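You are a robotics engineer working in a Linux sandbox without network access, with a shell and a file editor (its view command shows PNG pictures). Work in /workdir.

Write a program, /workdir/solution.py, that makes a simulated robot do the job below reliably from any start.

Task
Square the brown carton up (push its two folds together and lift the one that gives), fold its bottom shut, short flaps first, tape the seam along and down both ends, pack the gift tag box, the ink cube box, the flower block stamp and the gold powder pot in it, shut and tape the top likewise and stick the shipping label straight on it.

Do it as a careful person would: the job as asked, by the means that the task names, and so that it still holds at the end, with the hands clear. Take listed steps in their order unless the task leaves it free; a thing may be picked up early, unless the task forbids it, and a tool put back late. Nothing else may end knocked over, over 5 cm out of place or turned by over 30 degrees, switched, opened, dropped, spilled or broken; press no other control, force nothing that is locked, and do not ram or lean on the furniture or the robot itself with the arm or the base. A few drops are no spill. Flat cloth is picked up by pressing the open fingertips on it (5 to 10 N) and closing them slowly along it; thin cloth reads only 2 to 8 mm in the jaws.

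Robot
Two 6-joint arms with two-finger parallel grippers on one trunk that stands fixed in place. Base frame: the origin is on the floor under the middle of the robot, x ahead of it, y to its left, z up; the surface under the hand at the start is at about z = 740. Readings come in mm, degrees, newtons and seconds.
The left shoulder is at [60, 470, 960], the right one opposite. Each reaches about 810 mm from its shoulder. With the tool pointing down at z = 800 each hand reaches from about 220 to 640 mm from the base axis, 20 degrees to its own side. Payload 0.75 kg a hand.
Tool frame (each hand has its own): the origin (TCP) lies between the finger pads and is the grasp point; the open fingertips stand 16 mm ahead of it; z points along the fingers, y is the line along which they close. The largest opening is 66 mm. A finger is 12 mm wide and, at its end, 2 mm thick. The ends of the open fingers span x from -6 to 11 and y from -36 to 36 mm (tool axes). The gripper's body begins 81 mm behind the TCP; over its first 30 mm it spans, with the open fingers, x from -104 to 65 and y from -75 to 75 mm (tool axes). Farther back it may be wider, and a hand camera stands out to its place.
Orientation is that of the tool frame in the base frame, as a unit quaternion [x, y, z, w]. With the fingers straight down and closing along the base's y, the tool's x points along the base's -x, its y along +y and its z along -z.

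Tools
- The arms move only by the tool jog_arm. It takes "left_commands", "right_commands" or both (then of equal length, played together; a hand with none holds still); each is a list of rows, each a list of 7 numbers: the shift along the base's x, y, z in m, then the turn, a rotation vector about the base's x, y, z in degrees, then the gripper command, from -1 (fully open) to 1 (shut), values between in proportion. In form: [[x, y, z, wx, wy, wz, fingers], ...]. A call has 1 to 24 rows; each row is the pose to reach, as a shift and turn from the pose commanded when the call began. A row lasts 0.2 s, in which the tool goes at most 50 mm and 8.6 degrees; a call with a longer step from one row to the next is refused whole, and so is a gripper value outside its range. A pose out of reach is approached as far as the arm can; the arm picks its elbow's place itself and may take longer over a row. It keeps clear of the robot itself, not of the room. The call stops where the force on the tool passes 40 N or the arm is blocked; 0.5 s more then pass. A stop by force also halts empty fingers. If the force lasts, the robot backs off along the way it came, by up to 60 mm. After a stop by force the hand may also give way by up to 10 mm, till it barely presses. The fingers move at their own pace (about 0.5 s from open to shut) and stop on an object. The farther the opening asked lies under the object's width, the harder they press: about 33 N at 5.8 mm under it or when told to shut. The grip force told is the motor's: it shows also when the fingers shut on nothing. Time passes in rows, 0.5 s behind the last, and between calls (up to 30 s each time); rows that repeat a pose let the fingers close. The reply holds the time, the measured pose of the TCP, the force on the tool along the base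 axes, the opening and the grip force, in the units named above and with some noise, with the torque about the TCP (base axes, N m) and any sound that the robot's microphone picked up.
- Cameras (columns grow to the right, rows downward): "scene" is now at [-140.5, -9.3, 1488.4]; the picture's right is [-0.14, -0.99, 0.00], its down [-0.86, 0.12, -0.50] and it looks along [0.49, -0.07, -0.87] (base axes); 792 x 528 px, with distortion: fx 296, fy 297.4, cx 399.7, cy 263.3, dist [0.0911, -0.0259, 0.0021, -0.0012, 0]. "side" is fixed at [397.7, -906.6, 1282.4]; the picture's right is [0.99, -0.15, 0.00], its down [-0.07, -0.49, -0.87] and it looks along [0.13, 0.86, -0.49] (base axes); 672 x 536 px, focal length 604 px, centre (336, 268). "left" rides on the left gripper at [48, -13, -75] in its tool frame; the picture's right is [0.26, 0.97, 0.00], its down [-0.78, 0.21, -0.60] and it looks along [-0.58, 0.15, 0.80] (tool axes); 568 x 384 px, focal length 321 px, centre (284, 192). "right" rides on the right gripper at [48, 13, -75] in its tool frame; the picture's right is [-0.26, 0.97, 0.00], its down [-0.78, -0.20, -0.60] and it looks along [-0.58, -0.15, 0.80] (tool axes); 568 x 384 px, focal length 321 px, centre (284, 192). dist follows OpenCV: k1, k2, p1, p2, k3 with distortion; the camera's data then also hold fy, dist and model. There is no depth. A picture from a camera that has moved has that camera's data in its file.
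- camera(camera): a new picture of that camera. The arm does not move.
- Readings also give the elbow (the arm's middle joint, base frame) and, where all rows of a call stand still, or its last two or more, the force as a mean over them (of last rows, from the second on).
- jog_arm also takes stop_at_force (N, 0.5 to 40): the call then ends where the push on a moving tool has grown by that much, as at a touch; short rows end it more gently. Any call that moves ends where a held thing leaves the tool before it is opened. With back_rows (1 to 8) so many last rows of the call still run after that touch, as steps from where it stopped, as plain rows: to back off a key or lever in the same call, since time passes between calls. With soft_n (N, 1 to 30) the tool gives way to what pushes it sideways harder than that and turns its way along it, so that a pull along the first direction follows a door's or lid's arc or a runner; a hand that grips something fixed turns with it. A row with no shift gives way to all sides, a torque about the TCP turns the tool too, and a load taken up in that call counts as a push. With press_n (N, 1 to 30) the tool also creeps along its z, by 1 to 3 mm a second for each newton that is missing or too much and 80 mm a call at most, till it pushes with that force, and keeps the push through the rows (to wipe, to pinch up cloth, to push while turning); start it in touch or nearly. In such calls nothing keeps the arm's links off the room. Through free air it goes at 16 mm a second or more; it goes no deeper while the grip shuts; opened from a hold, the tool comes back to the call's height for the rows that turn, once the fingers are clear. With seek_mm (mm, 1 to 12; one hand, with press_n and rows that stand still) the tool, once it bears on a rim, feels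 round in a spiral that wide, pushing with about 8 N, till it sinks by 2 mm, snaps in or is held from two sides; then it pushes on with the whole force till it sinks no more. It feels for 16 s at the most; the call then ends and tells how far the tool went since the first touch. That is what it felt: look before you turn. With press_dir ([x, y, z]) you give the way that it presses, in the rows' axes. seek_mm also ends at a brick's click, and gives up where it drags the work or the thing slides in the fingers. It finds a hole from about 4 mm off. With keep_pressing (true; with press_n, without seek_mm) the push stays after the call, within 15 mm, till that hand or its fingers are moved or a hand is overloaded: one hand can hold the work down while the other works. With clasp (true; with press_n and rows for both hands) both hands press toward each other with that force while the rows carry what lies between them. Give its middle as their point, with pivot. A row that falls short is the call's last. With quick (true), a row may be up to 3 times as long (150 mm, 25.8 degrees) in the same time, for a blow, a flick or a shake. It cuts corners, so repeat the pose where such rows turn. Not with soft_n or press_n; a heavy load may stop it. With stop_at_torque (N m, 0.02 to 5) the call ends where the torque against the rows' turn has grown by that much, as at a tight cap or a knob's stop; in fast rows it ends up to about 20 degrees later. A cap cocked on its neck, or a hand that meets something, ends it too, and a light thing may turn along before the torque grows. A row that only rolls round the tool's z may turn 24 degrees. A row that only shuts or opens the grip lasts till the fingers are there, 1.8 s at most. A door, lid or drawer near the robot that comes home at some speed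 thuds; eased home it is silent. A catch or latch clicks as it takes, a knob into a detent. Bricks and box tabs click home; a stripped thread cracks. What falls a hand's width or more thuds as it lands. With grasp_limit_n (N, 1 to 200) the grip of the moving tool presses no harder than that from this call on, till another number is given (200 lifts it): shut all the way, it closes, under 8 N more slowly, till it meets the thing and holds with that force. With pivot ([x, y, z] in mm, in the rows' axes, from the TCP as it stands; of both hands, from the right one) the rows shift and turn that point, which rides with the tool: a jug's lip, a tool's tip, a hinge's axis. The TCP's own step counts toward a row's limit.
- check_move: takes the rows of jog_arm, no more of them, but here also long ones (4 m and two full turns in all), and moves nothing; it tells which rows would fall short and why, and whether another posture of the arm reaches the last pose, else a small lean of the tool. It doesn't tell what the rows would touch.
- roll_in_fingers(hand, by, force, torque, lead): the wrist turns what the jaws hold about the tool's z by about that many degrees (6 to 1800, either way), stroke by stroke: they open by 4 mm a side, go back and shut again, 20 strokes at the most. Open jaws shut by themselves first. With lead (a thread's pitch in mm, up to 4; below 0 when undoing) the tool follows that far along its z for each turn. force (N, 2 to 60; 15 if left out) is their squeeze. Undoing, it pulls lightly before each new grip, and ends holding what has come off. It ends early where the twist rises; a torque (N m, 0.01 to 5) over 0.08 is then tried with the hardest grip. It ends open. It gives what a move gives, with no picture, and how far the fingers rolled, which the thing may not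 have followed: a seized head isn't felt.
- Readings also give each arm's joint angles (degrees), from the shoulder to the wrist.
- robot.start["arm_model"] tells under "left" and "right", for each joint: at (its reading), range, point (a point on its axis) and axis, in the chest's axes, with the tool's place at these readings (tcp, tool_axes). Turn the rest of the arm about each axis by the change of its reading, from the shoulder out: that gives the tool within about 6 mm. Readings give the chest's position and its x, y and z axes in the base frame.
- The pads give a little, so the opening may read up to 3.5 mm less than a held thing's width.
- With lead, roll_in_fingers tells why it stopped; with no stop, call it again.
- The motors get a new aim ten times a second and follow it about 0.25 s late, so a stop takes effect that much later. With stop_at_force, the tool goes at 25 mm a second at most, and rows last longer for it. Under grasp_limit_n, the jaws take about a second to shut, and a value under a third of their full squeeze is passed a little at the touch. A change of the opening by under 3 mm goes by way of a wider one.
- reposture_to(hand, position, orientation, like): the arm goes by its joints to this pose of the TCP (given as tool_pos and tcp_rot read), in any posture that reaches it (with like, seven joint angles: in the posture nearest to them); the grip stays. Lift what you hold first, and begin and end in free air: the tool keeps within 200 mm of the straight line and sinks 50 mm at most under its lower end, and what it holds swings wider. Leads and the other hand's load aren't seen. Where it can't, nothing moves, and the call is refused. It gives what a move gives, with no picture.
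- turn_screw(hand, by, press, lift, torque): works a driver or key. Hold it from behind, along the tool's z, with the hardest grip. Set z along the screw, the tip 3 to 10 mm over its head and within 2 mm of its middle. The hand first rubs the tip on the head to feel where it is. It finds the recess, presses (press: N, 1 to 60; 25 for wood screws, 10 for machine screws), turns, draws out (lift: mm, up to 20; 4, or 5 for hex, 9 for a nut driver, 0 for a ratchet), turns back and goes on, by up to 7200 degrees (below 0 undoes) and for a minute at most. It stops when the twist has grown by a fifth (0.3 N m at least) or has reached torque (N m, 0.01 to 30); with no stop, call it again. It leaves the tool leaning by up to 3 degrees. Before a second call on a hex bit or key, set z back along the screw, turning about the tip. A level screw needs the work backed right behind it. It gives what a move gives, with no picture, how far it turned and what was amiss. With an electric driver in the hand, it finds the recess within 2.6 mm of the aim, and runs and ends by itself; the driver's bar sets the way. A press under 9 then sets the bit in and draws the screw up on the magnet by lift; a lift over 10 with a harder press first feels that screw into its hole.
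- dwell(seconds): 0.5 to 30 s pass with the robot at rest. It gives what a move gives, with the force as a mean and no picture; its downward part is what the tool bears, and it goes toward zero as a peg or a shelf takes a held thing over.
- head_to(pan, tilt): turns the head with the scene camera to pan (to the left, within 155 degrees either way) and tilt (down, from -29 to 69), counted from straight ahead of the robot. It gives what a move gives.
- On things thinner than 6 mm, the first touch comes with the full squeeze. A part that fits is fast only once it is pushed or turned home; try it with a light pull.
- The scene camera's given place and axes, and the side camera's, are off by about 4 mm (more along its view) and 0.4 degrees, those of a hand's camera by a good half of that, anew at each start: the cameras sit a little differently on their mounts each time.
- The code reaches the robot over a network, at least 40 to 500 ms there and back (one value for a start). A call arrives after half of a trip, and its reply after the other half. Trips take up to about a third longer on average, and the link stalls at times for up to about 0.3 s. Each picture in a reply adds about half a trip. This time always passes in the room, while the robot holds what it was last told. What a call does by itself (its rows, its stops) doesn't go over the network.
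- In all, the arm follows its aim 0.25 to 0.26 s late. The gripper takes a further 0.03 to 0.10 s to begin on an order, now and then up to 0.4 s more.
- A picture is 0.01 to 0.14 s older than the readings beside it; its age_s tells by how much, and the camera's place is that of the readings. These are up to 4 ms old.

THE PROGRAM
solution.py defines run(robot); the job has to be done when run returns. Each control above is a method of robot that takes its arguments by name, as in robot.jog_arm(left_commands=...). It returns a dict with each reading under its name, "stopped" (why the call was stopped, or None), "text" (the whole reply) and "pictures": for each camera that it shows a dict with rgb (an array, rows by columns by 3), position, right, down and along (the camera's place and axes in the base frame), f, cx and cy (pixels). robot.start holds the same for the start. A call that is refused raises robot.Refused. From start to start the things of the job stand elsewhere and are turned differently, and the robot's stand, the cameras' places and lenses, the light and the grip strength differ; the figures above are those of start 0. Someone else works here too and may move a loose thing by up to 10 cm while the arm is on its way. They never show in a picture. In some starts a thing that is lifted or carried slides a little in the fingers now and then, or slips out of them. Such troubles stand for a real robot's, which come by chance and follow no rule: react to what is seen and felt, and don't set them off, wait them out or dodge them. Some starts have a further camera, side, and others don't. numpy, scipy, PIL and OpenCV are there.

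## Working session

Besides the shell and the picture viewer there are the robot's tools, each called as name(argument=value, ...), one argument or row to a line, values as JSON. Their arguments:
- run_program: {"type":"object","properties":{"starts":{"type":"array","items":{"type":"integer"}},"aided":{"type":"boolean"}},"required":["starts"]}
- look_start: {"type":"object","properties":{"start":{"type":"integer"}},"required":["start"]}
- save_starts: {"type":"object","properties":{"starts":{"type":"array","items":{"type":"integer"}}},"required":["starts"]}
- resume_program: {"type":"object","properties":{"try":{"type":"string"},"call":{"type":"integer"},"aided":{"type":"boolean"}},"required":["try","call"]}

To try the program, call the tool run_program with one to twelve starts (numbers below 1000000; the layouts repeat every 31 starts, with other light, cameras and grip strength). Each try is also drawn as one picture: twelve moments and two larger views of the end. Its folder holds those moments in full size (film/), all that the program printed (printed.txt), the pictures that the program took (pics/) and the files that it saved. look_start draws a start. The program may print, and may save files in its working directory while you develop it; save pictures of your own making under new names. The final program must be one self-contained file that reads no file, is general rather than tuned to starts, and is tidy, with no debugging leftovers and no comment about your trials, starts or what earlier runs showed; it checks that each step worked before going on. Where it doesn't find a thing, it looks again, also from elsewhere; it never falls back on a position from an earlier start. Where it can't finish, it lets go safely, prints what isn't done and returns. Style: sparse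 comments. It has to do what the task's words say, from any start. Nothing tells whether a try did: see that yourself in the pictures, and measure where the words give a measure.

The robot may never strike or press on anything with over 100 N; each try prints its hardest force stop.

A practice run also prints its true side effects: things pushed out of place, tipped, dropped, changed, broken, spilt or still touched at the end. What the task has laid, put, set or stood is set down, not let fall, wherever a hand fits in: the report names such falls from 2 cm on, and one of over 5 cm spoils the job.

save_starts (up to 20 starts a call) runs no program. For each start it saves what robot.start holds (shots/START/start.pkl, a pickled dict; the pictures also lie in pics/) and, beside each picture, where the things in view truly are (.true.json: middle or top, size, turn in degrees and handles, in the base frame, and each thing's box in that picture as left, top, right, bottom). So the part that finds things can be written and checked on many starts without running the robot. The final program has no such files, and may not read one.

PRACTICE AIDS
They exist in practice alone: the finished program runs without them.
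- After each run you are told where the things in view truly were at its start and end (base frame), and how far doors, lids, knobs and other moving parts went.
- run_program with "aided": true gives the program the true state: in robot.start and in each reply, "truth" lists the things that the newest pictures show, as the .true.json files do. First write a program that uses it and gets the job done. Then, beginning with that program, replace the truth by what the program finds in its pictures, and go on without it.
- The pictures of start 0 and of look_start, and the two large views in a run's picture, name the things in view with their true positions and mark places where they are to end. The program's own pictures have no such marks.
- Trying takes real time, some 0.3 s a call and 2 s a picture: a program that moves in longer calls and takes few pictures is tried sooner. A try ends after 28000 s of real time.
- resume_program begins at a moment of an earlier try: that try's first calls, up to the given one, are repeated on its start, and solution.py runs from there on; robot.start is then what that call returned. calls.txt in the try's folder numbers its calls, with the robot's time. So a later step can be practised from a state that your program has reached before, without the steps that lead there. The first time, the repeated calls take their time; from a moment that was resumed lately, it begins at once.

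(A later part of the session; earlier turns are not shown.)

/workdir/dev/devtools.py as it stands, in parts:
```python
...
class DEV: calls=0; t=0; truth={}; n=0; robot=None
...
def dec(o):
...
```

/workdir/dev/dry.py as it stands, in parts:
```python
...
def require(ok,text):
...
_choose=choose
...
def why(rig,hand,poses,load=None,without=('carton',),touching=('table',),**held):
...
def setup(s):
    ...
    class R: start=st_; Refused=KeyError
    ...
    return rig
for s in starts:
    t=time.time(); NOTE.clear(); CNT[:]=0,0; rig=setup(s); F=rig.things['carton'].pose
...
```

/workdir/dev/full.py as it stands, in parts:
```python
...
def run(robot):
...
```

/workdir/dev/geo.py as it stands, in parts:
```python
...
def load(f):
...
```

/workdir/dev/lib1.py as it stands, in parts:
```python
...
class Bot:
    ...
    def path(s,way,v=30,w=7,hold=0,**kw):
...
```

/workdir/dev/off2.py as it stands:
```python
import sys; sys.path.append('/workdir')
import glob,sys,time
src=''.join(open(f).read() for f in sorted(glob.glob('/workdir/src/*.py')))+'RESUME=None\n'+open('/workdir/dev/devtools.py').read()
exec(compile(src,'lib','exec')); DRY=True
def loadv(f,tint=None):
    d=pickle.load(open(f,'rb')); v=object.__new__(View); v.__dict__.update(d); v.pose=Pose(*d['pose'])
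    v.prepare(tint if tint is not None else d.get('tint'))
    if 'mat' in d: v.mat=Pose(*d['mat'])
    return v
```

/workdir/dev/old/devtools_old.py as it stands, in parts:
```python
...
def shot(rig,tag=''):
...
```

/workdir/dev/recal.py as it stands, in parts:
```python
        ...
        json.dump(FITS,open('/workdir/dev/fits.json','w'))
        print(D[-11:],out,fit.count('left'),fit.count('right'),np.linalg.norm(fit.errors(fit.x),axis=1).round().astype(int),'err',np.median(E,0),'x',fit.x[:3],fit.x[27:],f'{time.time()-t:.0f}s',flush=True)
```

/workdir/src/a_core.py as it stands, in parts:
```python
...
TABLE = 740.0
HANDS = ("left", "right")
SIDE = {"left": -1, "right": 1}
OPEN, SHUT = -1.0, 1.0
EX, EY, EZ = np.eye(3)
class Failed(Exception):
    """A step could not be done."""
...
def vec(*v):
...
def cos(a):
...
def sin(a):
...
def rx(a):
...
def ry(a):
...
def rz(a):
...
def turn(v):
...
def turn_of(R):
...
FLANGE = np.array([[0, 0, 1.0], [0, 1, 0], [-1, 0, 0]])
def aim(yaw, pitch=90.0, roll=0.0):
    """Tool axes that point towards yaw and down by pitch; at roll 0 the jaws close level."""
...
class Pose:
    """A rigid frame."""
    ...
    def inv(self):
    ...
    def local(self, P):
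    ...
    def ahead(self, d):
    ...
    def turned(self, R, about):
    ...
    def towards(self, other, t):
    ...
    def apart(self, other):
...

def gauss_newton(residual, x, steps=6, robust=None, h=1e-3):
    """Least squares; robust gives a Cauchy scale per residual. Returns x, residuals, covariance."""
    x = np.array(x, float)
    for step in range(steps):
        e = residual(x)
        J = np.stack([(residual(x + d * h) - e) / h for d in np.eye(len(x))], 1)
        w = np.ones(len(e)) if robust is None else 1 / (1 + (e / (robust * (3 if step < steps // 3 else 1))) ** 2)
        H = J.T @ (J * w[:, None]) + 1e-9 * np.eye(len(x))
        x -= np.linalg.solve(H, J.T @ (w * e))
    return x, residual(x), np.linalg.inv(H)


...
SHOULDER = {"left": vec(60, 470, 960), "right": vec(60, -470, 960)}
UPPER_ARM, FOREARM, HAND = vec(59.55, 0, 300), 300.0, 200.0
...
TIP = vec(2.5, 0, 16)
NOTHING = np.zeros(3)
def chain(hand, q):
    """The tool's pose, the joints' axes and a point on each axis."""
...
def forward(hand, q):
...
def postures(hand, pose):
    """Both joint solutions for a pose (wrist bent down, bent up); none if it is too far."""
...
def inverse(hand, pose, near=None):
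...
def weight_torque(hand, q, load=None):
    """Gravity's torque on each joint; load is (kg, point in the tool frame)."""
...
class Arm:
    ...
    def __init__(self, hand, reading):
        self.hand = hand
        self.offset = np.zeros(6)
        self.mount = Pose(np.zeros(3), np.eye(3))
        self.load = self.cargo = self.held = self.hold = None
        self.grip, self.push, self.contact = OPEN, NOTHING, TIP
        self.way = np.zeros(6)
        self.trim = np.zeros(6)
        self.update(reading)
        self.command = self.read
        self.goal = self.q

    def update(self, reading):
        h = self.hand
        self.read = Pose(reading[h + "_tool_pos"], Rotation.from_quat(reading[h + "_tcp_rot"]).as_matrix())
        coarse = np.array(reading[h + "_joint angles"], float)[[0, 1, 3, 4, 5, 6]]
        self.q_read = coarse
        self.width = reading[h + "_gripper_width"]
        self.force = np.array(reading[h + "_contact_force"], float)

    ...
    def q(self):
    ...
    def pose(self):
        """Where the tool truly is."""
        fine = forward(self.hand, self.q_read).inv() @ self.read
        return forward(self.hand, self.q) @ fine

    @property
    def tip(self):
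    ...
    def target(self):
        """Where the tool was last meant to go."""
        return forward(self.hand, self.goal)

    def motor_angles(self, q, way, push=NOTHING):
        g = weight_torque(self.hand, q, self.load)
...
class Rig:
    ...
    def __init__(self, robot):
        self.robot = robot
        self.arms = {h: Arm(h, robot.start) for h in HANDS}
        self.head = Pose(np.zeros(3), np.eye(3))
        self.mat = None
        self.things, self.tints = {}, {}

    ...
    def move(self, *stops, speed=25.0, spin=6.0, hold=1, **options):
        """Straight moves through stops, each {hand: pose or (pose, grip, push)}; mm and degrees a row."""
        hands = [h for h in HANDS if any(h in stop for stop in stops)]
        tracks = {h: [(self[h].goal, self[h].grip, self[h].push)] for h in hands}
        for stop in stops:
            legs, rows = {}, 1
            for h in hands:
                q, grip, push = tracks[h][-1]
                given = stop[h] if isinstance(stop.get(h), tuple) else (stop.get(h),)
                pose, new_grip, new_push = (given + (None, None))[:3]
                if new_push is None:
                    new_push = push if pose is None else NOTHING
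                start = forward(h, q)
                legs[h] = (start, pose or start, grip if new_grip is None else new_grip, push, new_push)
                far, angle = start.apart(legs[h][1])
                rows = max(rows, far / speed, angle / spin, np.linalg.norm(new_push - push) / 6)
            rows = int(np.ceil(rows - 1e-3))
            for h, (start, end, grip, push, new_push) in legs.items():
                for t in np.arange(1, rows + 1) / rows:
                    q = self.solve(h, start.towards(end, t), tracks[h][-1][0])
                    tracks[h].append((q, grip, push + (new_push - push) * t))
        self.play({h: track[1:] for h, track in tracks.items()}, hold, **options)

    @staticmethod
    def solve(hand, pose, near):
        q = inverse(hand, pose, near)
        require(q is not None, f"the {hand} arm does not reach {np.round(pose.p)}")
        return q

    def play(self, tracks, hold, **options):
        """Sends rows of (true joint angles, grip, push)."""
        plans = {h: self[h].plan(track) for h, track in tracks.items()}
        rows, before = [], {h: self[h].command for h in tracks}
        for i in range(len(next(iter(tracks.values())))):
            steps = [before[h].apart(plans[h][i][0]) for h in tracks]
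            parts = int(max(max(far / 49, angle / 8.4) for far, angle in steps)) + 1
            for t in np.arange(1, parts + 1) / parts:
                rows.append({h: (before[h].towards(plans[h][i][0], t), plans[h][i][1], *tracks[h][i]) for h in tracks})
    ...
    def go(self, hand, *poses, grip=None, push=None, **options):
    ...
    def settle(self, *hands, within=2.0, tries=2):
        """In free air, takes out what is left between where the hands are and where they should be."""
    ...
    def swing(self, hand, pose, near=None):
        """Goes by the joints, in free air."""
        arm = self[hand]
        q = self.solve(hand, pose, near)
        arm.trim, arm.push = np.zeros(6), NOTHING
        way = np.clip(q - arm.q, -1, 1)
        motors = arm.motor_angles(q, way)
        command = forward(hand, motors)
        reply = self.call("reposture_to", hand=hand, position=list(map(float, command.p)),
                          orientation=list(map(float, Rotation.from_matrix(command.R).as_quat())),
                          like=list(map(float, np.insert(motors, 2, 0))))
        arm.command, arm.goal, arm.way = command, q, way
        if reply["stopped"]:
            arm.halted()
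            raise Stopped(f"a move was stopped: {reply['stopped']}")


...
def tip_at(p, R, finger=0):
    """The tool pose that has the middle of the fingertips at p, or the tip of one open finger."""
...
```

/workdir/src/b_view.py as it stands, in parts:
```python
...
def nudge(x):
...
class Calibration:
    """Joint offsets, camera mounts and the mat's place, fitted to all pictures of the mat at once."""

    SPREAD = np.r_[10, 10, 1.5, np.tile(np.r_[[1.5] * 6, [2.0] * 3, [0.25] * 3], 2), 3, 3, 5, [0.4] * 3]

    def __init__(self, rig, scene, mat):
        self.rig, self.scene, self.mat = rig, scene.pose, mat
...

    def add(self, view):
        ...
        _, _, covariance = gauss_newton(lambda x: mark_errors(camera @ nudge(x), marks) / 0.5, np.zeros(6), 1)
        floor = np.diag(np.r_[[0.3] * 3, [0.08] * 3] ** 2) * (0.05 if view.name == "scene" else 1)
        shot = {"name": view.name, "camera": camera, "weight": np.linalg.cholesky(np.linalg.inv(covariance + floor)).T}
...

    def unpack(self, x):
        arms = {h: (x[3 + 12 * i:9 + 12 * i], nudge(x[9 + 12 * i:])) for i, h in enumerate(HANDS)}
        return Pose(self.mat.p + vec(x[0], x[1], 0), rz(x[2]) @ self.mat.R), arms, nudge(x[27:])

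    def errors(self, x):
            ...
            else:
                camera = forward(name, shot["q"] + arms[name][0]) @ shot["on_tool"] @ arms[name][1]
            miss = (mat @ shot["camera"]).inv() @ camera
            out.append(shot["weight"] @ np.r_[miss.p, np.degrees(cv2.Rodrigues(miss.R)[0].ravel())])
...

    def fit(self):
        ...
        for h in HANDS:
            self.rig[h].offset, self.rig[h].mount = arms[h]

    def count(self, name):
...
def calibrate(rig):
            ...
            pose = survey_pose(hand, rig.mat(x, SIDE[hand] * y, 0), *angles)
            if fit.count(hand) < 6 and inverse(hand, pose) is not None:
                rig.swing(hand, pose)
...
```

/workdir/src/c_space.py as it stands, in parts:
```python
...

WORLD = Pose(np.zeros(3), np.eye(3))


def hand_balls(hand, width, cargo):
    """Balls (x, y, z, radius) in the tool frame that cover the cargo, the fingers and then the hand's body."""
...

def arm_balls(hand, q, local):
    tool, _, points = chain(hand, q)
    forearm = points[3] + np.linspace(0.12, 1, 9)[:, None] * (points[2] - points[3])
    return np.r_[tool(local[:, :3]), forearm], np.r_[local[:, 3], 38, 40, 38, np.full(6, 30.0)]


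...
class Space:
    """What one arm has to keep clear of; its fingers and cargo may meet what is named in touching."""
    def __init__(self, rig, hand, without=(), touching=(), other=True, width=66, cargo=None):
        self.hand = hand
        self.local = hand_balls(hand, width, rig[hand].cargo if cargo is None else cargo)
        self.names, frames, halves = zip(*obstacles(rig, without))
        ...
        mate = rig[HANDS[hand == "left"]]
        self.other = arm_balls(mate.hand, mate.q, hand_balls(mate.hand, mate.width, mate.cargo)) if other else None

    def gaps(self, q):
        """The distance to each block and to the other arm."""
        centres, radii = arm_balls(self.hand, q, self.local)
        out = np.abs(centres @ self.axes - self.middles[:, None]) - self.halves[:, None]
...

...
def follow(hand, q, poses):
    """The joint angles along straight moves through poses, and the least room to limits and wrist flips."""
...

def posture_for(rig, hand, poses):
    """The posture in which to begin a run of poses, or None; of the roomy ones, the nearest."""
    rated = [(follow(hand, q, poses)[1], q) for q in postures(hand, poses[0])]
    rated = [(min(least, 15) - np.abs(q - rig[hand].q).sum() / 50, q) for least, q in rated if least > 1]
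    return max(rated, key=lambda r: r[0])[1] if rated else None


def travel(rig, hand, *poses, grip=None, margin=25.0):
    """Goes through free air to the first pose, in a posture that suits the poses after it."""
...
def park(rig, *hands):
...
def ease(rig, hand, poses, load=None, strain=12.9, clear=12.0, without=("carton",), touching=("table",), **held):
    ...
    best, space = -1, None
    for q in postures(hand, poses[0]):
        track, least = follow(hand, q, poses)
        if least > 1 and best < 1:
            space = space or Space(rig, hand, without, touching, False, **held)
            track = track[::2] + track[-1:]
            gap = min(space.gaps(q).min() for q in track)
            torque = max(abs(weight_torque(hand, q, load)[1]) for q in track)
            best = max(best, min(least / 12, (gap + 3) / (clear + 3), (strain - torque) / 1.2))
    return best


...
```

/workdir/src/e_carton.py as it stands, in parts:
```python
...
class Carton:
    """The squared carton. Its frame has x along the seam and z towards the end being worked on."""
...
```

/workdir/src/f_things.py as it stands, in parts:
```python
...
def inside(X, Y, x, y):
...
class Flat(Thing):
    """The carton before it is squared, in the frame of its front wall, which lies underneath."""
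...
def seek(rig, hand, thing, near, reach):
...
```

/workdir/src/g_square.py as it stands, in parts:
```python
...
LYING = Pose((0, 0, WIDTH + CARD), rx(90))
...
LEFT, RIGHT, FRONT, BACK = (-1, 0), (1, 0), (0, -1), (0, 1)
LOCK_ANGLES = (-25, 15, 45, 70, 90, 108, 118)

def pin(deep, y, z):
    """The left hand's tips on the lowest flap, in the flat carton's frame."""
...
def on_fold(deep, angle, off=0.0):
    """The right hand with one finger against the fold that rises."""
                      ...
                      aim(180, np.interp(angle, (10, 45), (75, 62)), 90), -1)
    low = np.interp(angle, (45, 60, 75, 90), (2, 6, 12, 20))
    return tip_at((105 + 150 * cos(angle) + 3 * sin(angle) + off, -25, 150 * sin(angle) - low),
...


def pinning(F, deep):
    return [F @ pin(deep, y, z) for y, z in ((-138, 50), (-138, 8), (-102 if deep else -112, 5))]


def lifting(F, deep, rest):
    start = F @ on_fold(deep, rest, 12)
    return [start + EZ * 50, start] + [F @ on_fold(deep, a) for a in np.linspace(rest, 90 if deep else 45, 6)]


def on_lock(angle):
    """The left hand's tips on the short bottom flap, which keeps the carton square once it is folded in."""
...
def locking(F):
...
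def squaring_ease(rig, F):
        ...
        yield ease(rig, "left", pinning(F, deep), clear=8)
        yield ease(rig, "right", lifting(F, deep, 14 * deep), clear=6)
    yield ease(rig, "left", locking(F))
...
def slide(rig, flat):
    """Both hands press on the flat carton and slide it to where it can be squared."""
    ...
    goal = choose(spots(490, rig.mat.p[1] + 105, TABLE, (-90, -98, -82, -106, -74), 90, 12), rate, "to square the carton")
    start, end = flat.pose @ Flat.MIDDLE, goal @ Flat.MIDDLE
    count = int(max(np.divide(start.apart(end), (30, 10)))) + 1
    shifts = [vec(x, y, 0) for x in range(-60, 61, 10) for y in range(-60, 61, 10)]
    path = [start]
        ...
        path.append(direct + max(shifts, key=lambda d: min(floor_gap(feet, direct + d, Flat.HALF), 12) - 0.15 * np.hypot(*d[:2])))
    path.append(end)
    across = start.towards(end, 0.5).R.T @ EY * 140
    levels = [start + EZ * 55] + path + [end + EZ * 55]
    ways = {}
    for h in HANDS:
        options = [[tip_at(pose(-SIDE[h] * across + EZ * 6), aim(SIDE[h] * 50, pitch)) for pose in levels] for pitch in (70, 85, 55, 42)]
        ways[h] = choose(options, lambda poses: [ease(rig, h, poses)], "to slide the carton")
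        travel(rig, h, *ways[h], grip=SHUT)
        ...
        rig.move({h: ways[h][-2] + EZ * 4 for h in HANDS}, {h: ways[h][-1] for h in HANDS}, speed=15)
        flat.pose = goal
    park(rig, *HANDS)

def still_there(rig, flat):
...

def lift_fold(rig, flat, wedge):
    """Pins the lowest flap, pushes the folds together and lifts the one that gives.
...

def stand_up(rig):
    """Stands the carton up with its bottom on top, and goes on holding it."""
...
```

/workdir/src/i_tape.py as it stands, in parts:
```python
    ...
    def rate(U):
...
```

```bash
cd /workdir && cat > /tmp/c3.py <<'E'
exec(open('/workdir/dev/off2.py').read())
FITS={k:dec(v) for k,v in json.load(open('/workdir/dev/fits.json')).items()}
FITS={k:v for k,v in FITS.items() if len(v['shots'])>10}
def study(floor=(0.3,0.08),base=0.01,brot=0.001,flex=0.001,head=3.,loo=True,off=1.5,mt=2.):
    SP=np.r_[10,10,1.5,np.tile(np.r_[[off]*6,[mt]*3,[.25]*3,[base]*3,[brot]*3,[flex]*4],2),head,head,head*1.6,[.3]*3]; N=22
    offs=[];L=[];R=[]
    for k,f in FITS.items():
        S=f['shots']; W=[]
        for s in S:
            C=np.linalg.inv(s['weight'].T@s['weight'])
            if s['name']!='scene': C=C+np.diag(np.r_[[floor[0]**2-.09]*3,[floor[1]**2-.0064]*3]); s['g']=weight_torque(s['name'],s['q'])
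            W.append(np.linalg.cholesky(np.linalg.inv(C)).T)
        def miss(x):
            mat=Pose(f['mat'].p+vec(x[0],x[1],0),rz(x[2])@f['mat'].R); out=[]
            for s in S:
                n=s['name']
                if n=='scene': cam=f['scene']@nudge(x[-6:])
                else:
                    y=x[3+N*(n=='right'):][:N]; t=forward(n,s['q']+y[:6]+np.r_[0,y[18:22],0]*s['g']); t=t.turned(turn(y[15:18]),SHOULDER[n])+y[12:15]; cam=t@s['on_tool']@nudge(y[6:12])
                m=(mat@s['camera']).inv()@cam; out.append(np.r_[m.p,turn_of(m.R)])
            return np.array(out)
        x0=np.zeros(len(SP)); e0=miss(x0); J=np.stack([(miss(x0+d*1e-2)-e0)/1e-2 for d in np.eye(len(SP))],-1)
        def solve(use):
            w=np.ones((len(S),6))
            for it in range(6):
                A=np.concatenate([w[i][:,None]**.5*(W[i]@J[i]) for i in use]+[np.diag(1/SP)]); b=np.concatenate([w[i]**.5*(W[i]@e0[i]) for i in use]+[SP*0]); x=-np.linalg.lstsq(A,b,rcond=None)[0]
                w=1/(1+(np.array([W[i]@(e0[i]+J[i]@x) for i in range(len(S))])/3)**2)
            return x
        x=solve(range(len(S))); offs.append(f['mat'].p[:2]+x[:2]-f['truemat'])
        for i in range(1,len(S)):
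            xi=solve([j for j in range(len(S)) if j!=i]); m=e0[i]+J[i]@xi; tip=S[i]['on_tool'].local(TIP); L.append(np.linalg.norm(nudge(m)(tip)-tip))
    offs=np.array(offs); print(dict(floor=floor,base=base,brot=brot,flex=flex,head=head,off=off,mt=mt),'off rms',np.sqrt((offs**2).mean(0)),'max',np.abs(offs).max(0),'loo',np.percentile(L,(50,75,90,97)).round(2).tolist(),flush=True)
study(); study(floor=(.6,.12)); study(floor=(1,.2)); study(base=2); study(base=4); study(base=2,brot=.2); study(flex=.03); study(flex=.08); study(floor=(.6,.12),base=2,flex=.03); study(floor=(.6,.12),head=2.);study(floor=(.6,.12),off=1.0)
E
python3 /tmp/c3.py
```

```text
{'floor': (0.3, 0.08), 'base': 0.01, 'brot': 0.001, 'flex': 0.001, 'head': 3.0, 'off': 1.5, 'mt': 2.0} off rms [4.5 1.7] max [11.4  3.4] loo [1.49, 2.46, 4.1, 5.59]
{'floor': (0.6, 0.12), 'base': 0.01, 'brot': 0.001, 'flex': 0.001, 'head': 3.0, 'off': 1.5, 'mt': 2.0} off rms [4.4 1.6] max [11.1  2.9] loo [1.43, 2.5, 4.16, 5.58]
{'floor': (1, 0.2), 'base': 0.01, 'brot': 0.001, 'flex': 0.001, 'head': 3.0, 'off': 1.5, 'mt': 2.0} off rms [4.4 1.4] max [10.9  2.6] loo [1.5, 2.46, 3.85, 5.72]
{'floor': (0.3, 0.08), 'base': 2, 'brot': 0.001, 'flex': 0.001, 'head': 3.0, 'off': 1.5, 'mt': 2.0} off rms [4.2 1.4] max [9.5 2.4] loo [1.32, 2.43, 3.85, 5.66]
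{'floor': (0.3, 0.08), 'base': 4, 'brot': 0.001, 'flex': 0.001, 'head': 3.0, 'off': 1.5, 'mt': 2.0} off rms [3.7 1.9] max [6.5 4. ] loo [1.31, 2.48, 3.86, 5.77]
{'floor': (0.3, 0.08), 'base': 2, 'brot': 0.2, 'flex': 0.001, 'head': 3.0, 'off': 1.5, 'mt': 2.0} off rms [4.3 1.1] max [9.6 2.6] loo [0.98, 1.57, 2.63, 4.2]
{'floor': (0.3, 0.08), 'base': 0.01, 'brot': 0.001, 'flex': 0.03, 'head': 3.0, 'off': 1.5, 'mt': 2.0} off rms [4.6 1.6] max [11.4  3.1] loo [1.54, 2.61, 3.94, 5.69]
{'floor': (0.3, 0.08), 'base': 0.01, 'brot': 0.001, 'flex': 0.08, 'head': 3.0, 'off': 1.5, 'mt': 2.0} off rms [4.6 1.6] max [11.4  3.2] loo [1.48, 2.74, 3.76, 5.63]
{'floor': (0.6, 0.12), 'base': 2, 'brot': 0.001, 'flex': 0.03, 'head': 3.0, 'off': 1.5, 'mt': 2.0} off rms [4.2 1.3] max [9.2 2.3] loo [1.37, 2.5, 3.98, 5.7]
{'floor': (0.6, 0.12), 'base': 0.01, 'brot': 0.001, 'flex': 0.001, 'head': 2.0, 'off': 1.5, 'mt': 2.0} off rms [4.4 1.6] max [11.  3.] loo [1.43, 2.49, 4.09, 5.59]
{'floor': (0.6, 0.12), 'base': 0.01, 'brot': 0.001, 'flex': 0.001, 'head': 3.0, 'off': 1.0, 'mt': 2.0} off rms [4.4 1.5] max [11.2  2.8] loo [1.43, 2.51, 4.13, 5.58]
```

```bash
cd /workdir && python3 - <<'E'
s=open('/tmp/c3.py').read()
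s=s.replace("loo=True,off=1.5,mt=2.)","off=1.5,mt=2.,lt=1e-3,lr=1e-3,gain=1e-4,mr=.25)").replace("[.25]*3,[base]*3,[brot]*3,[flex]*4]","[mr]*3,[base]*3,[brot]*3,[flex]*4,np.tile([lt]*3+[lr]*3,4),[gain]*6]").replace("N=22","N=52")
s=s.replace("t=forward(n,s['q']+y[:6]+np.r_[0,y[18:22],0]*s['g']);","t=fk(n,s['q']*(1+y[46:52])+y[:6]+np.r_[0,y[18:22],0]*s['g'],y[22:46].reshape(4,6));")
s=s.replace("def study(","""def fk(hand,q,d):
    s=SIDE[hand]; P=lambda p,R: Pose(p,R); I=np.eye(3); n=lambda i: nudge(d[i]) if d[i].any() else WORLD
    T=P(SHOULDER[hand],rz(s*q[0]))@n(0)@P(NOTHING,ry(q[1]))@P(UPPER_ARM,I)@n(1)@P(NOTHING,ry(q[2]-90))@P(EX*FOREARM,I)@n(2)@P(NOTHING,rx(s*q[3]))@n(3)@P(NOTHING,ry(q[4]))
    return T@P(EX*HAND,rx(s*q[5])@FLANGE)
def study(""").replace("off=off,mt=mt)","off=off,mt=mt,lt=lt,lr=lr,gain=gain,mr=mr)")
s=s[:s.index('study(); ')]+"exec(sys.argv[1])"
open('/tmp/c3.py','w').write(s)
E
(python3 /tmp/c3.py "study(brot=.3); study(brot=.4,base=1.5); study(brot=.4,base=3); study(brot=.4,base=2,floor=(.5,.1))" & python3 /tmp/c3.py "study(brot=.4,base=2,lt=1); study(brot=.4,base=2,lr=.15); study(brot=.4,base=2,gain=.004); study(brot=.4,base=2,flex=.03)"; wait)
```

```text
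{'floor': (0.3, 0.08), 'base': 2, 'brot': 0.4, 'flex': 0.001, 'head': 3.0, 'off': 1.5, 'mt': 2.0, 'lt': 1, 'lr': 0.001, 'gain': 0.0001, 'mr': 0.25} off rms [4.3 1.3] max [10.   2.8] loo [1.03, 1.76, 2.78, 3.71]
{'floor': (0.3, 0.08), 'base': 0.01, 'brot': 0.3, 'flex': 0.001, 'head': 3.0, 'off': 1.5, 'mt': 2.0, 'lt': 0.001, 'lr': 0.001, 'gain': 0.0001, 'mr': 0.25} off rms [4.6 1.7] max [11.4  3.3] loo [1.16, 1.8, 3.27, 4.73]
{'floor': (0.3, 0.08), 'base': 2, 'brot': 0.4, 'flex': 0.001, 'head': 3.0, 'off': 1.5, 'mt': 2.0, 'lt': 0.001, 'lr': 0.15, 'gain': 0.0001, 'mr': 0.25} off rms [4.4 1.1] max [9.6 2.6] loo [1.04, 1.62, 2.61, 3.88]
{'floor': (0.3, 0.08), 'base': 1.5, 'brot': 0.4, 'flex': 0.001, 'head': 3.0, 'off': 1.5, 'mt': 2.0, 'lt': 0.001, 'lr': 0.001, 'gain': 0.0001, 'mr': 0.25} off rms [4.5 1.1] max [10.3  2.7] loo [0.98, 1.58, 2.52, 3.9]
{'floor': (0.3, 0.08), 'base': 2, 'brot': 0.4, 'flex': 0.001, 'head': 3.0, 'off': 1.5, 'mt': 2.0, 'lt': 0.001, 'lr': 0.001, 'gain': 0.004, 'mr': 0.25} off rms [4.7 1.1] max [9.6 2.1] loo [1.01, 1.69, 2.66, 4.0]
{'floor': (0.3, 0.08), 'base': 3, 'brot': 0.4, 'flex': 0.001, 'head': 3.0, 'off': 1.5, 'mt': 2.0, 'lt': 0.001, 'lr': 0.001, 'gain': 0.0001, 'mr': 0.25} off rms [4.  1.4] max [8.  2.8] loo [0.99, 1.62, 2.73, 4.25]
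{'floor': (0.3, 0.08), 'base': 2, 'brot': 0.4, 'flex': 0.03, 'head': 3.0, 'off': 1.5, 'mt': 2.0, 'lt': 0.001, 'lr': 0.001, 'gain': 0.0001, 'mr': 0.25} off rms [4.4 1.3] max [9.6 2.6] loo [1.0, 1.63, 2.65, 4.08]
{'floor': (0.5, 0.1), 'base': 2, 'brot': 0.4, 'flex': 0.001, 'head': 3.0, 'off': 1.5, 'mt': 2.0, 'lt': 0.001, 'lr': 0.001, 'gain': 0.0001, 'mr': 0.25} off rms [4.3 1.1] max [9.5 2.5] loo [1.0, 1.49, 2.6, 4.2]
```

```bash
cd /workdir && cat > /tmp/ed.py <<'E'
def edit(name,*pairs):
    import glob
    p=glob.glob(f'/workdir/src/{name}*')[0] if '/' not in name else name; s=open(p).read()
    for a,b in zip(pairs[::2],pairs[1::2]):
        assert s.count(a)==1,(name,s.count(a),a); s=s.replace(a,b)
    open(p,'w').write(s)
def between(name,start,end,new):
    import glob
    p=glob.glob(f'/workdir/src/{name}*')[0] if '/' not in name else name; s=open(p).read()
    i=s.index(start); j=s.index(end,i) if end else len(s); open(p,'w').write(s[:i]+new+s[j:])
E
cp /tmp/ed.py dev/ed.py; cd dev; python3 - <<'E'
from ed import *
edit('a_',
'''        self.mount = Pose(np.zeros(3), np.eye(3))
''','''        self.base = self.mount = WORLD
''',
'''        self.head = Pose(np.zeros(3), np.eye(3))
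''','''        self.head = WORLD
''',
'''def gauss_newton(''','''WORLD = Pose(np.zeros(3), np.eye(3))


def gauss_newton(''',
'''        coarse = np.array(reading[h + "_joint angles"], float)[[0, 1, 3, 4, 5, 6]]
        self.q_read = coarse
''','''        self.q_read = np.array(reading[h + "_joint angles"], float)[[0, 1, 3, 4, 5, 6]]
''',
'''        return forward(self.hand, self.q) @ fine
''','''        return self.place(self.q) @ fine
''',
'''        return forward(self.hand, self.goal)

''','''        return self.place(self.goal)

    def place(self, q):
        return self.base @ forward(self.hand, q)

    def solve(self, pose, near):
        q = inverse(self.hand, self.base.inv() @ pose, near)
        require(q is not None, f"the {self.hand} arm does not reach {np.round(pose.p)}")
        return q

''',
'start = forward(h, q)','start = self[h].place(q)',
'q = self.solve(h, start.towards','q = self[h].solve(start.towards',
'''    @staticmethod
    def solve(hand, pose, near):
        q = inverse(hand, pose, near)
        require(q is not None, f"the {hand} arm does not reach {np.round(pose.p)}")
        return q

''','',
'q = self.solve(hand, pose, near)','q = arm.solve(pose, near)')
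edit('b_',
'''    """Joint offsets, camera mounts and the mat's place, fitted to all pictures of the mat at once."""

    SPREAD = np.r_[10, 10, 1.5, np.tile(np.r_[[1.5] * 6, [2.0] * 3, [0.25] * 3], 2), 3, 3, 5, [0.4] * 3]
''','''    """The mat's place, each arm's joint offsets, base and camera, and the head, fitted to all pictures at once."""

    SPREAD = np.r_[10, 10, 1.5, np.tile(np.repeat([1.5, 1.5, 2.2, 0.35, 2, 0.25], 3), 2), 3, 3, 5, [0.3] * 3]
''',
'''        arms = {h: (x[3 + 12 * i:9 + 12 * i], nudge(x[9 + 12 * i:])) for i, h in enumerate(HANDS)}
        return Pose(self.mat.p + vec(x[0], x[1], 0), rz(x[2]) @ self.mat.R), arms, nudge(x[27:])
''','''        arms = {h: (offset, WORLD.turned(turn(base[3:]), SHOULDER[h]) + base[:3], nudge(mount))
                for h, (offset, base, mount) in zip(HANDS, x[3:-6].reshape(2, 3, 6))}
        return Pose(self.mat.p + vec(x[0], x[1], 0), rz(x[2]) @ self.mat.R), arms, nudge(x[-6:])
''',
'''                camera = forward(name, shot["q"] + arms[name][0]) @ shot["on_tool"] @ arms[name][1]
''','''                offset, base, mount = arms[name]
                camera = base @ forward(name, shot["q"] + offset) @ shot["on_tool"] @ mount
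''',
'self.rig[h].offset, self.rig[h].mount = arms[h]','self.rig[h].offset, self.rig[h].base, self.rig[h].mount = arms[h]',
'np.r_[[0.3] * 3, [0.08] * 3] ** 2) * (0.05 if','np.r_[[0.4] * 3, [0.09] * 3] ** 2) * (0.04 if',
'''            if fit.count(hand) < 6 and inverse(hand, pose) is not None:''','''            if fit.count(hand) < 7 and inverse(hand, rig[hand].base.inv() @ pose) is not None:''')
edit('c_',
'''WORLD = Pose(np.zeros(3), np.eye(3))


''','',
'''def arm_balls(hand, q, local):
    tool, _, points = chain(hand, q)''','''def arm_balls(arm, q, local):
    tool, _, points = chain(arm.hand, q)''',
'return np.r_[tool(local[:, :3]), forearm], np','return arm.base(np.r_[tool(local[:, :3]), forearm]), np',
'''        self.hand = hand
        self.local''','''        self.hand, self.arm = hand, rig[hand]
        self.local''',
'rig[hand].cargo if cargo is None','self.arm.cargo if cargo is None',
'arm_balls(mate.hand, mate.q,','arm_balls(mate, mate.q,',
'arm_balls(self.hand, q, self.local)','arm_balls(self.arm, q, self.local)',
'''    rated = [(follow(hand, q, poses)[1], q) for q in postures(hand, poses[0])]
    rated = [(min(least, 15) - np.abs(q - rig[hand].q).sum() / 50, q) for least, q in rated if least > 1]
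''','''    rated = [(min(least, 15) - np.abs(track[0] - rig[hand].q).sum() / 50, track[0]) for track, least in runs(rig[hand], poses)]
''',
'''def posture_for(''','''def runs(arm, poses):
    """The ways in which an arm can follow poses."""
    poses = [arm.base.inv() @ pose for pose in poses]
    found = (follow(arm.hand, q, poses) for q in postures(arm.hand, poses[0]))
    return (run for run in found if run[1] > 1)


def posture_for(''',
'''    for q in postures(hand, poses[0]):
        track, least = follow(hand, q, poses)
        if least > 1 and best < 1:
            space = space or Space(rig, hand, without, touching, False, **held)
            track = track[::2] + track[-1:]
            gap = min(space.gaps(q).min() for q in track)
            torque = max(abs(weight_torque(hand, q, load)[1]) for q in track)
            best = max(best, min(least / 12, (gap + 3) / (clear + 3), (strain - torque) / 1.2))
''','''    for track, least in runs(rig[hand], poses):
        space = space or Space(rig, hand, without, touching, False, **held)
        track = track[::2] + track[-1:]
        gap = min(space.gaps(q).min() for q in track)
        torque = max(abs(weight_torque(hand, q, load)[1]) for q in track)
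        best = max(best, min(least / 12, (gap + 3) / (clear + 3), (strain - torque) / 1.2))
        if best >= 1:
            break
''')
E
cd ..; sed -i 's/fit.x\[27:\]/fit.x[-6:]/' dev/recal.py; python3 dev/recal.py 059
cat > /tmp/s1.py <<'E'
import sys; sys.argv=['x','99']
src_=open('/workdir/dev/dry.py').read(); exec(src_[:src_.index('for s in starts:')])
def choose(options,rate,purpose):
    if 'slide' in purpose:
        h='left' if not hasattr(DEV,'h') or DEV.h=='right' else 'right'; DEV.h=h
        for o in options: print(o[1].p,o[-2].p,round(min(rate(o)),1)); why(rig,h,o)
    return _choose(options,rate,purpose)
for s in (3,6):
    rig=setup(s); slide(rig,rig.things['carton'])
E
python3 /tmp/s1.py | grep -v "least -1"
```

```text
/059_start1 LLLLLLRRRRRRR 6 7 [1 3 1 3 2 5 2 2 1 2 1 2 1 1] err [3.5 1.5] x [ 8.7 -6.   0. ] [ 2.6  0.2  1.4  0.4  0.1 -0.3] 6s
059_start26 LLLLLLRRRRRRRRRR 6 10 [0 1 3 1 1 2 3 1 1 2 1 2 3 2 2 2 2] err [-1.   1.5] x [-1.8 -6.3  0. ] [ 1.9  0.2 -2.5  0.   0.4  0.2] 6s
/059_start3 LLLLLLLLLRRRRRRRRR 9 9 [1 1 3 1 2 2 2 3 2 3 1 1 1 1 1 3 3 3 3] err [5.7 0.8] x [ 3.1 -0.4  0.3] [ 1.3  0.1  5.3  0.1 -0.   0.3] 6s
/059_start6 LLLLLLRRRRRR 6 6 [1 1 1 2 2 3 2 2 1 2 2 2 1] err [-9.3  0. ] x [-10.2   2.2   0.2] [-1.4  7.1 -3.3  0.  -0.  -0.1] 5s
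[459.3 198.6 761.9] [408.  151.8 761.9] 1.6
    left least 19 n 17 minq4 17.0 gap 22.0 board torque 8.5 [ 32.  27. 104.  12.  31. -28.] [ 41.  25. 107.   6.  28. -14.]
    left least 1 n 17 minq4 17.0 gap 22.0 board torque 8.5 [  32.   27.  104. -168.  -31.  152.] [  41.   25.  107. -174.  -28.  166.]
[462.  195.4 762.2] [410.8 148.6 762.2] 2.5
    left least 30 n 17 minq4 39.0 gap 25.0 board torque 9.2 [ 34.  34.  88.   2.  53. -17.] [42. 32. 92.  1. 51. -8.]
[456.7 201.7 760.5] [405.5 154.9 760.5] 0.6
    left least 7 n 17 minq4 6.0 gap 14.0 ink cube box torque 7.9 [ 29.  24. 116.  60.  14. -77.] [ 40.  22. 120.  58.   7. -66.]
    left least 7 n 17 minq4 6.0 gap 14.0 ink cube box torque 7.9 [  29.   24.  116. -120.  -14.  103.] [  40.   22.  120. -122.   -7.  114.]
[454.7 204.1 758.6] [403.5 157.3 758.6] -0.3
    left least 3 n 17 minq4 21.0 gap -8.0 ink cube box torque 7.6 [  27.   25.  124.  130.   22. -148.] [  39.   24.  128.  156.   21. -165.]
    left least 23 n 17 minq4 21.0 gap -8.0 ink cube box torque 7.6 [ 27.  25. 124. -50. -22.  32.] [ 39.  24. 128. -24. -21.  15.]
[292.7 -31.2 761.9] [574.6 -78.  761.9] 0.6
    right least 7 n 24 minq4 24.0 gap 12.0 tape gun torque 11.6 [ 64.  29. 100.  -9.  32.  21.] [ 36.  58.  43.   6.  59. -16.]
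[295.4 -28.  762.2] [577.3 -74.8 762.2] -1
[290.2 -34.3 760.5] [572.  -81.1 760.5] -1
    right least -33 n 24 minq4 1.0 gap -6.0 tape gun torque 10.9 [ 66.  26. 113. -51.  12.  64.] [  34.   48.   68. -162.  -30.  152.]
    right least -33 n 24 minq4 1.0 gap -6.0 tape gun torque 10.9 [  66.   26.  113.  129.  -12. -116.] [ 34.  48.  68.  18.  30. -28.]
[288.2 -36.7 758.6] [570.  -83.5 758.6] -0.5
    right least 13 n 24 minq4 11.0 gap -13.0 tape gun torque 10.5 [ 67.  26. 122.  42. -19. -28.] [  33.   46.   81. -117.  -14.  106.]
[428.2 292.1 761.9] [487.3 272.8 761.9] 1.6
    left least 20 n 11 minq4 18.0 gap 53.0 board torque 8.3 [ 21.  18. 121.  22.  26. -47.] [ 21.  26. 105.  18.  32. -43.]
    left least 13 n 11 minq4 18.0 gap 53.0 board torque 8.3 [  21.   18.  121. -158.  -26.  133.] [  21.   26.  105. -162.  -32.  137.]
[430.9 288.8 762.2] [490.  269.5 762.2] 2.6
    left least 31 n 11 minq4 36.0 gap 62.0 board torque 9.0 [ 25.  23. 108.   3.  44. -27.] [ 24.  32.  92.   3.  52. -28.]
[425.7 295.1 760.5] [484.7 275.9 760.5] 1.7
    left least 20 n 11 minq4 18.0 gap 28.0 gold powder pot torque 7.8 [  17.   16.  131.   82.   19. -110.] [ 17.  24. 117.  64.  20. -91.]
    left least 20 n 11 minq4 18.0 gap 28.0 gold powder pot torque 7.8 [ 17.  16. 131. -98. -19.  70.] [  17.   24.  117. -116.  -20.   89.]
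[423.7 297.5 758.6] [482.8 278.2 758.6] 1.4
    left least 8 n 11 minq4 28.0 gap 16.0 gold powder pot torque 7.5 [  12.   19.  137.  121.   32. -153.] [  13.   25.  124.  111.   28. -140.]
    left least 29 n 11 minq4 28.0 gap 16.0 gold powder pot torque 7.5 [ 12.  19. 137. -59. -32.  27.] [ 13.  25. 124. -69. -28.  40.]
[447.8   7.9 761.9] [467.8 -11.3 761.9] 1.2
    right least 15 n 9 minq4 43.0 gap 8.0 tape gun torque 11.0 [51. 49. 61. -0. 49.  1.] [48. 49. 62.  1. 49. -2.]
[450.5  11.2 762.2] [470.5  -8.1 762.2] -1
[445.2   4.9 760.5] [465.2 -14.4 760.5] 0.3
    right least 18 n 9 minq4 16.0 gap -8.0 tape gun torque 10.3 [51. 42. 81. -2. 22.  3.] [48. 42. 82.  3. 22. -5.]
[443.2   2.5 758.6] [463.2 -16.8 758.6] -1
    right least -2 n 9 minq4 1.0 gap -15.0 tape gun torque 9.9 [ 51.  40.  92.  55.  -1. -55.] [ 48.  40.  93. -61.  -2.  60.]
```

```bash
cd /workdir/dev; python3 - <<'E'
from ed import *
between('g_','    low = np.interp(angle, (45','def pinning','''    pitch = np.interp(angle, (20, 90), (66, 45))
    below = max(angle, pitch)
    return tip_at((105 + 150 * cos(angle) + 3 * sin(angle) - 12 * cos(below) + off, -25, 150 * sin(angle) - 12 * sin(below)),
                  aim(180, pitch, 90), -1)


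def hold_square(rig, F):
    """The right hand presses on the squared carton's top, with its other finger on the wall. Tells whether it is borne."""
    pose = F @ on_fold(True, 90) - EZ * 38
    rig.go("right", pose, push=-F.R[:, 0] * 3 - EZ * 10, speed=5)
    return rig["right"].pose.p[2] > pose.p[2] - 2


''')
edit('g_',
'''def lifting(F, deep, rest):
    start = F @ on_fold(deep, rest, 12)
    return [start + EZ * 50, start] + [F @ on_fold(deep, a) for a in np.linspace(rest, 90 if deep else 45, 6)]
''','''def lifting(F, deep):
    start = F @ on_fold(deep, EASED * deep, 14)
    return [start + EZ * 50, start] + [F @ on_fold(deep, a) for a in np.linspace(EASED * deep, 90 if deep else 45, 6)]
''',
'LOCK_ANGLES = (-25','EASED = 13\nLOCK_ANGLES = (-25',
'lifting(F, deep, 14 * deep)','lifting(F, deep)')
between('g_','    start, end = flat.pose @ Flat.MIDDLE','    shifts = [','''    start, end = flat.pose @ Flat.MIDDLE, goal @ Flat.MIDDLE
    count = int(max(np.divide(start.apart(end), (30, 10)))) + 1
''')
edit('g_','''    path.append(end)
    across = start.towards(end, 0.5).R.T @ EY * 140
    levels = [start + EZ * 55] + path + [end + EZ * 55]
''','''    path = (path + [end])[:7]
    across = start.towards(path[-1], 0.5).R.T @ EY
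    levels = [start + EZ * 55] + path + [path[-1] + EZ * 55]
''',
'''        options = [[tip_at(pose(-SIDE[h] * across + EZ * 6), aim(SIDE[h] * 50, pitch)) for pose in levels] for pitch in (70, 85, 55, 42)]
''','''        options = [[tip_at(pose(-SIDE[h] * across * radius + EZ * 6), aim(SIDE[h] * yaw, pitch)) for pose in levels]
                   for radius in (135, 105, 75) for yaw in (50, 75, 25) for pitch in (70, 62, 80, 54)]
''',
'        flat.pose = goal\n','        flat.pose = path[-1] @ Flat.MIDDLE.inv()\n')
between('g_','def lift_fold(','def stand_up','''def ease_creases(rig, flat, wedge):
    """Pins the lowest flap's rim, pushes the folds together and lifts the one that gives, half way.

    The carton then gapes enough for the tips to get inside."""
    F = flat.pose
    rig.move({"left": F @ pin(False, -140, 8), "right": F @ on_fold(False, 0, 14)}, speed=15)
    rig.go("left", F @ pin(False, -140, -1), push=-EZ * 5, speed=3)
    floor = rig["left"].tip[2] - TABLE
    rig.go("left", F @ pin(False, -135, floor + wedge), speed=3)
    rig.settle(*HANDS, within=0.8)
    rig.go("left", F @ pin(False, -112, floor + wedge), speed=6)
    rig.go("left", F @ pin(False, -112, floor + 2.5), push=-EZ * 12, speed=4)
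    rig.go("right", F @ on_fold(False, 0), push=-F.R[:, 0] * 6, speed=4)
    rig.go("right", *[F @ on_fold(False, a) for a in (10, 20, 30, 45)], push=-F.R[:, 0] * 6, speed=8)
    away = [F @ on_fold(False, *p) for p in ((25, -2), (EASED, 4), (EASED, 20))]
    rig.go("right", *away, away[-1] + EZ * 50, speed=12)
    rig.go("left", F @ pin(False, -125, 10), F @ pin(False, -145, 50))
    flat.angle = EASED


def lift_fold(rig, F):
    """Pins the lowest flap and lifts the fold till the carton is square. Tells whether it is."""
    inward = -F.R[:, 0]
    rig.move({"left": F @ pin(True, -135, 12), "right": F @ on_fold(True, EASED, 14)}, speed=15)
    rig.settle(*HANDS, within=1.5)
    rig.go("left", F @ pin(True, -102, 11), speed=10)
    rig.go("left", F @ pin(True, -102, 5), push=-EZ * 12, speed=4)
    rig.go("right", F @ on_fold(True, EASED), push=inward * 6, speed=4)
    rig.move(*[{"right": (F @ on_fold(True, a), None, inward * (6 - a / 45))} for a in (21, 30, 45, 60, 75, 90)], speed=12)
    square = hold_square(rig, F)
    if not square:
        rig.go("right", F @ on_fold(True, 90) + EZ * 40, speed=12)
    rig.go("left", F @ pin(True, -102, 11), F @ pin(True, -140, 12), F @ pin(True, -145, 55), speed=12)
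    return square


def lock(rig, F):
    """While the right hand holds the carton square, the left one folds a short bottom flap in."""
    box = rig.things["carton"] = Carton(F @ LYING)
    travel(rig, "left", *locking(F), margin=15)
    F = track(rig).pose @ LYING.inv()
    hold_square(rig, F)
    rig.go("left", *[F @ on_lock(a) for a in LOCK_ANGLES], speed=10)
    held = rig["right"].target
    rig.go("right", held + EZ * 14, speed=4)
    rig.go("right", held + F.R @ vec(20, 0, 25), held + F.R @ vec(50, 0, 70), speed=10)
    rig.go("left", F @ on_lock(118).ahead(-25), speed=5)
    rig.go("left", F @ on_lock(118).ahead(-70), speed=15)
    box.flaps[LEFT, 1] = 75
    park(rig, "right")
    track(rig, 24)


def square_carton(rig):
    flat = rig.things["carton"]
    for wedge in (6, 6, 7.5, 4.5) * 3:
        deep = flat.angle > 8
        if min(squaring_ease(rig, flat.pose)) < 0.4:
            slide(rig, flat)
        else:
            travel(rig, "left", *pinning(flat.pose, deep), grip=SHUT)
            travel(rig, "right", *lifting(flat.pose, deep), grip=OPEN)
            if still_there(rig, flat):
                if not deep:
                    ease_creases(rig, flat, wedge)
                elif lift_fold(rig, flat.pose):
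                    return lock(rig, flat.pose)
        seek(rig, "left", flat, rig.mat.p, 0)
    raise Failed("the carton did not open")


''')
E
cd ..; sed -i 's/^for s in starts:/def hold_square(rig,F,_h=hold_square): _h(rig,F); return True\nfor s in starts:/' dev/dry.py; (N=3 python3 dev/dry.py 0 1 2 3 4 5 6 7 8 9 10 11 12 13 14 15 > /tmp/d1 & N=3 python3 dev/dry.py 16 17 18 19 20 21 22 23 24 25 26 27 28 29 30 > /tmp/d2; wait); cat /tmp/d1 /tmp/d2 | cut -c1-170 | grep -B1 "^ " | grep -v "^--"
```

```text
5 mat [400.  64.] F [414. 180.] -122 [60, 509] 10s
    ease_creases:1579 r:tape gun -0
8 mat [444. 116.] F [437. 188.] -83 [58, 471] 2s
    lift_fold:1597 r:tape gun -0
9 mat [444.  12.] F [403.6 114.9] -75 [57, 438] 2s
    lift_fold:1597 r:tape gun -3
18 mat [512. -40.] F [476.  60.] -84 [57, 427] 2s
    lift_fold:1597 r:tape gun -0
23 mat [396.  68.] F [427. 197.] -90 [58, 461] 2s
    lift_fold:1597 r:tape gun -2
25 mat [448.  64.] F [386. 119.] -25 [71, 579] 2s
    lift_fold:1597 r:tape gun -1
```

```bash
cd /workdir; sed -i 's/yield ease(rig, "right", lifting(F, deep), clear=6)/yield ease(rig, "right", lifting(F, deep), clear=12)/' src/g_square.py; grep -n "def " src/g_square.py | cut -c1-60 | tr '\n' ' '; (N=3 python3 dev/dry.py 0 1 2 3 4 5 6 7 8 9 10 11 12 13 14 15 > /tmp/d1 & N=3 python3 dev/dry.py 16 17 18 19 20 21 22 23 24 25 26 27 28 29 30 > /tmp/d2; wait); cat /tmp/d1 /tmp/d2 | cut -c1-170 | grep -B1 "^ " | grep -v "^--"; LAST=3 python3 build.py full
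```

```text
11:def pin(deep, y, z): 16:def on_fold(deep, angle, off=0.0): 27:def hold_square(rig, F): 34:def pinning(F, deep): 38:def lifting(F, deep): 43:def on_lock(angle): 49:def locking(F): 53:def raising(lying, upright, side, swerve=0): 65:def squaring_ease(rig, F): 74:def slide(rig, flat): 78:    def rate(F): 107:def still_there(rig, flat): 112:def ease_creases(rig, flat, wedge): 132:def lift_fold(rig, F): 148:def lock(rig, F): 165:def square_carton(rig): 183:def stand_up(rig): 187:    def rate(option): 3 mat [408.  16.] F [453.  85.] -179 [58, 474] 2s
    ease_creases:1580 l:ink cube box -2
5 mat [400.  64.] F [414. 180.] -122 [59, 465] 7s
    lift_fold:1597 r:tape gun -0
```

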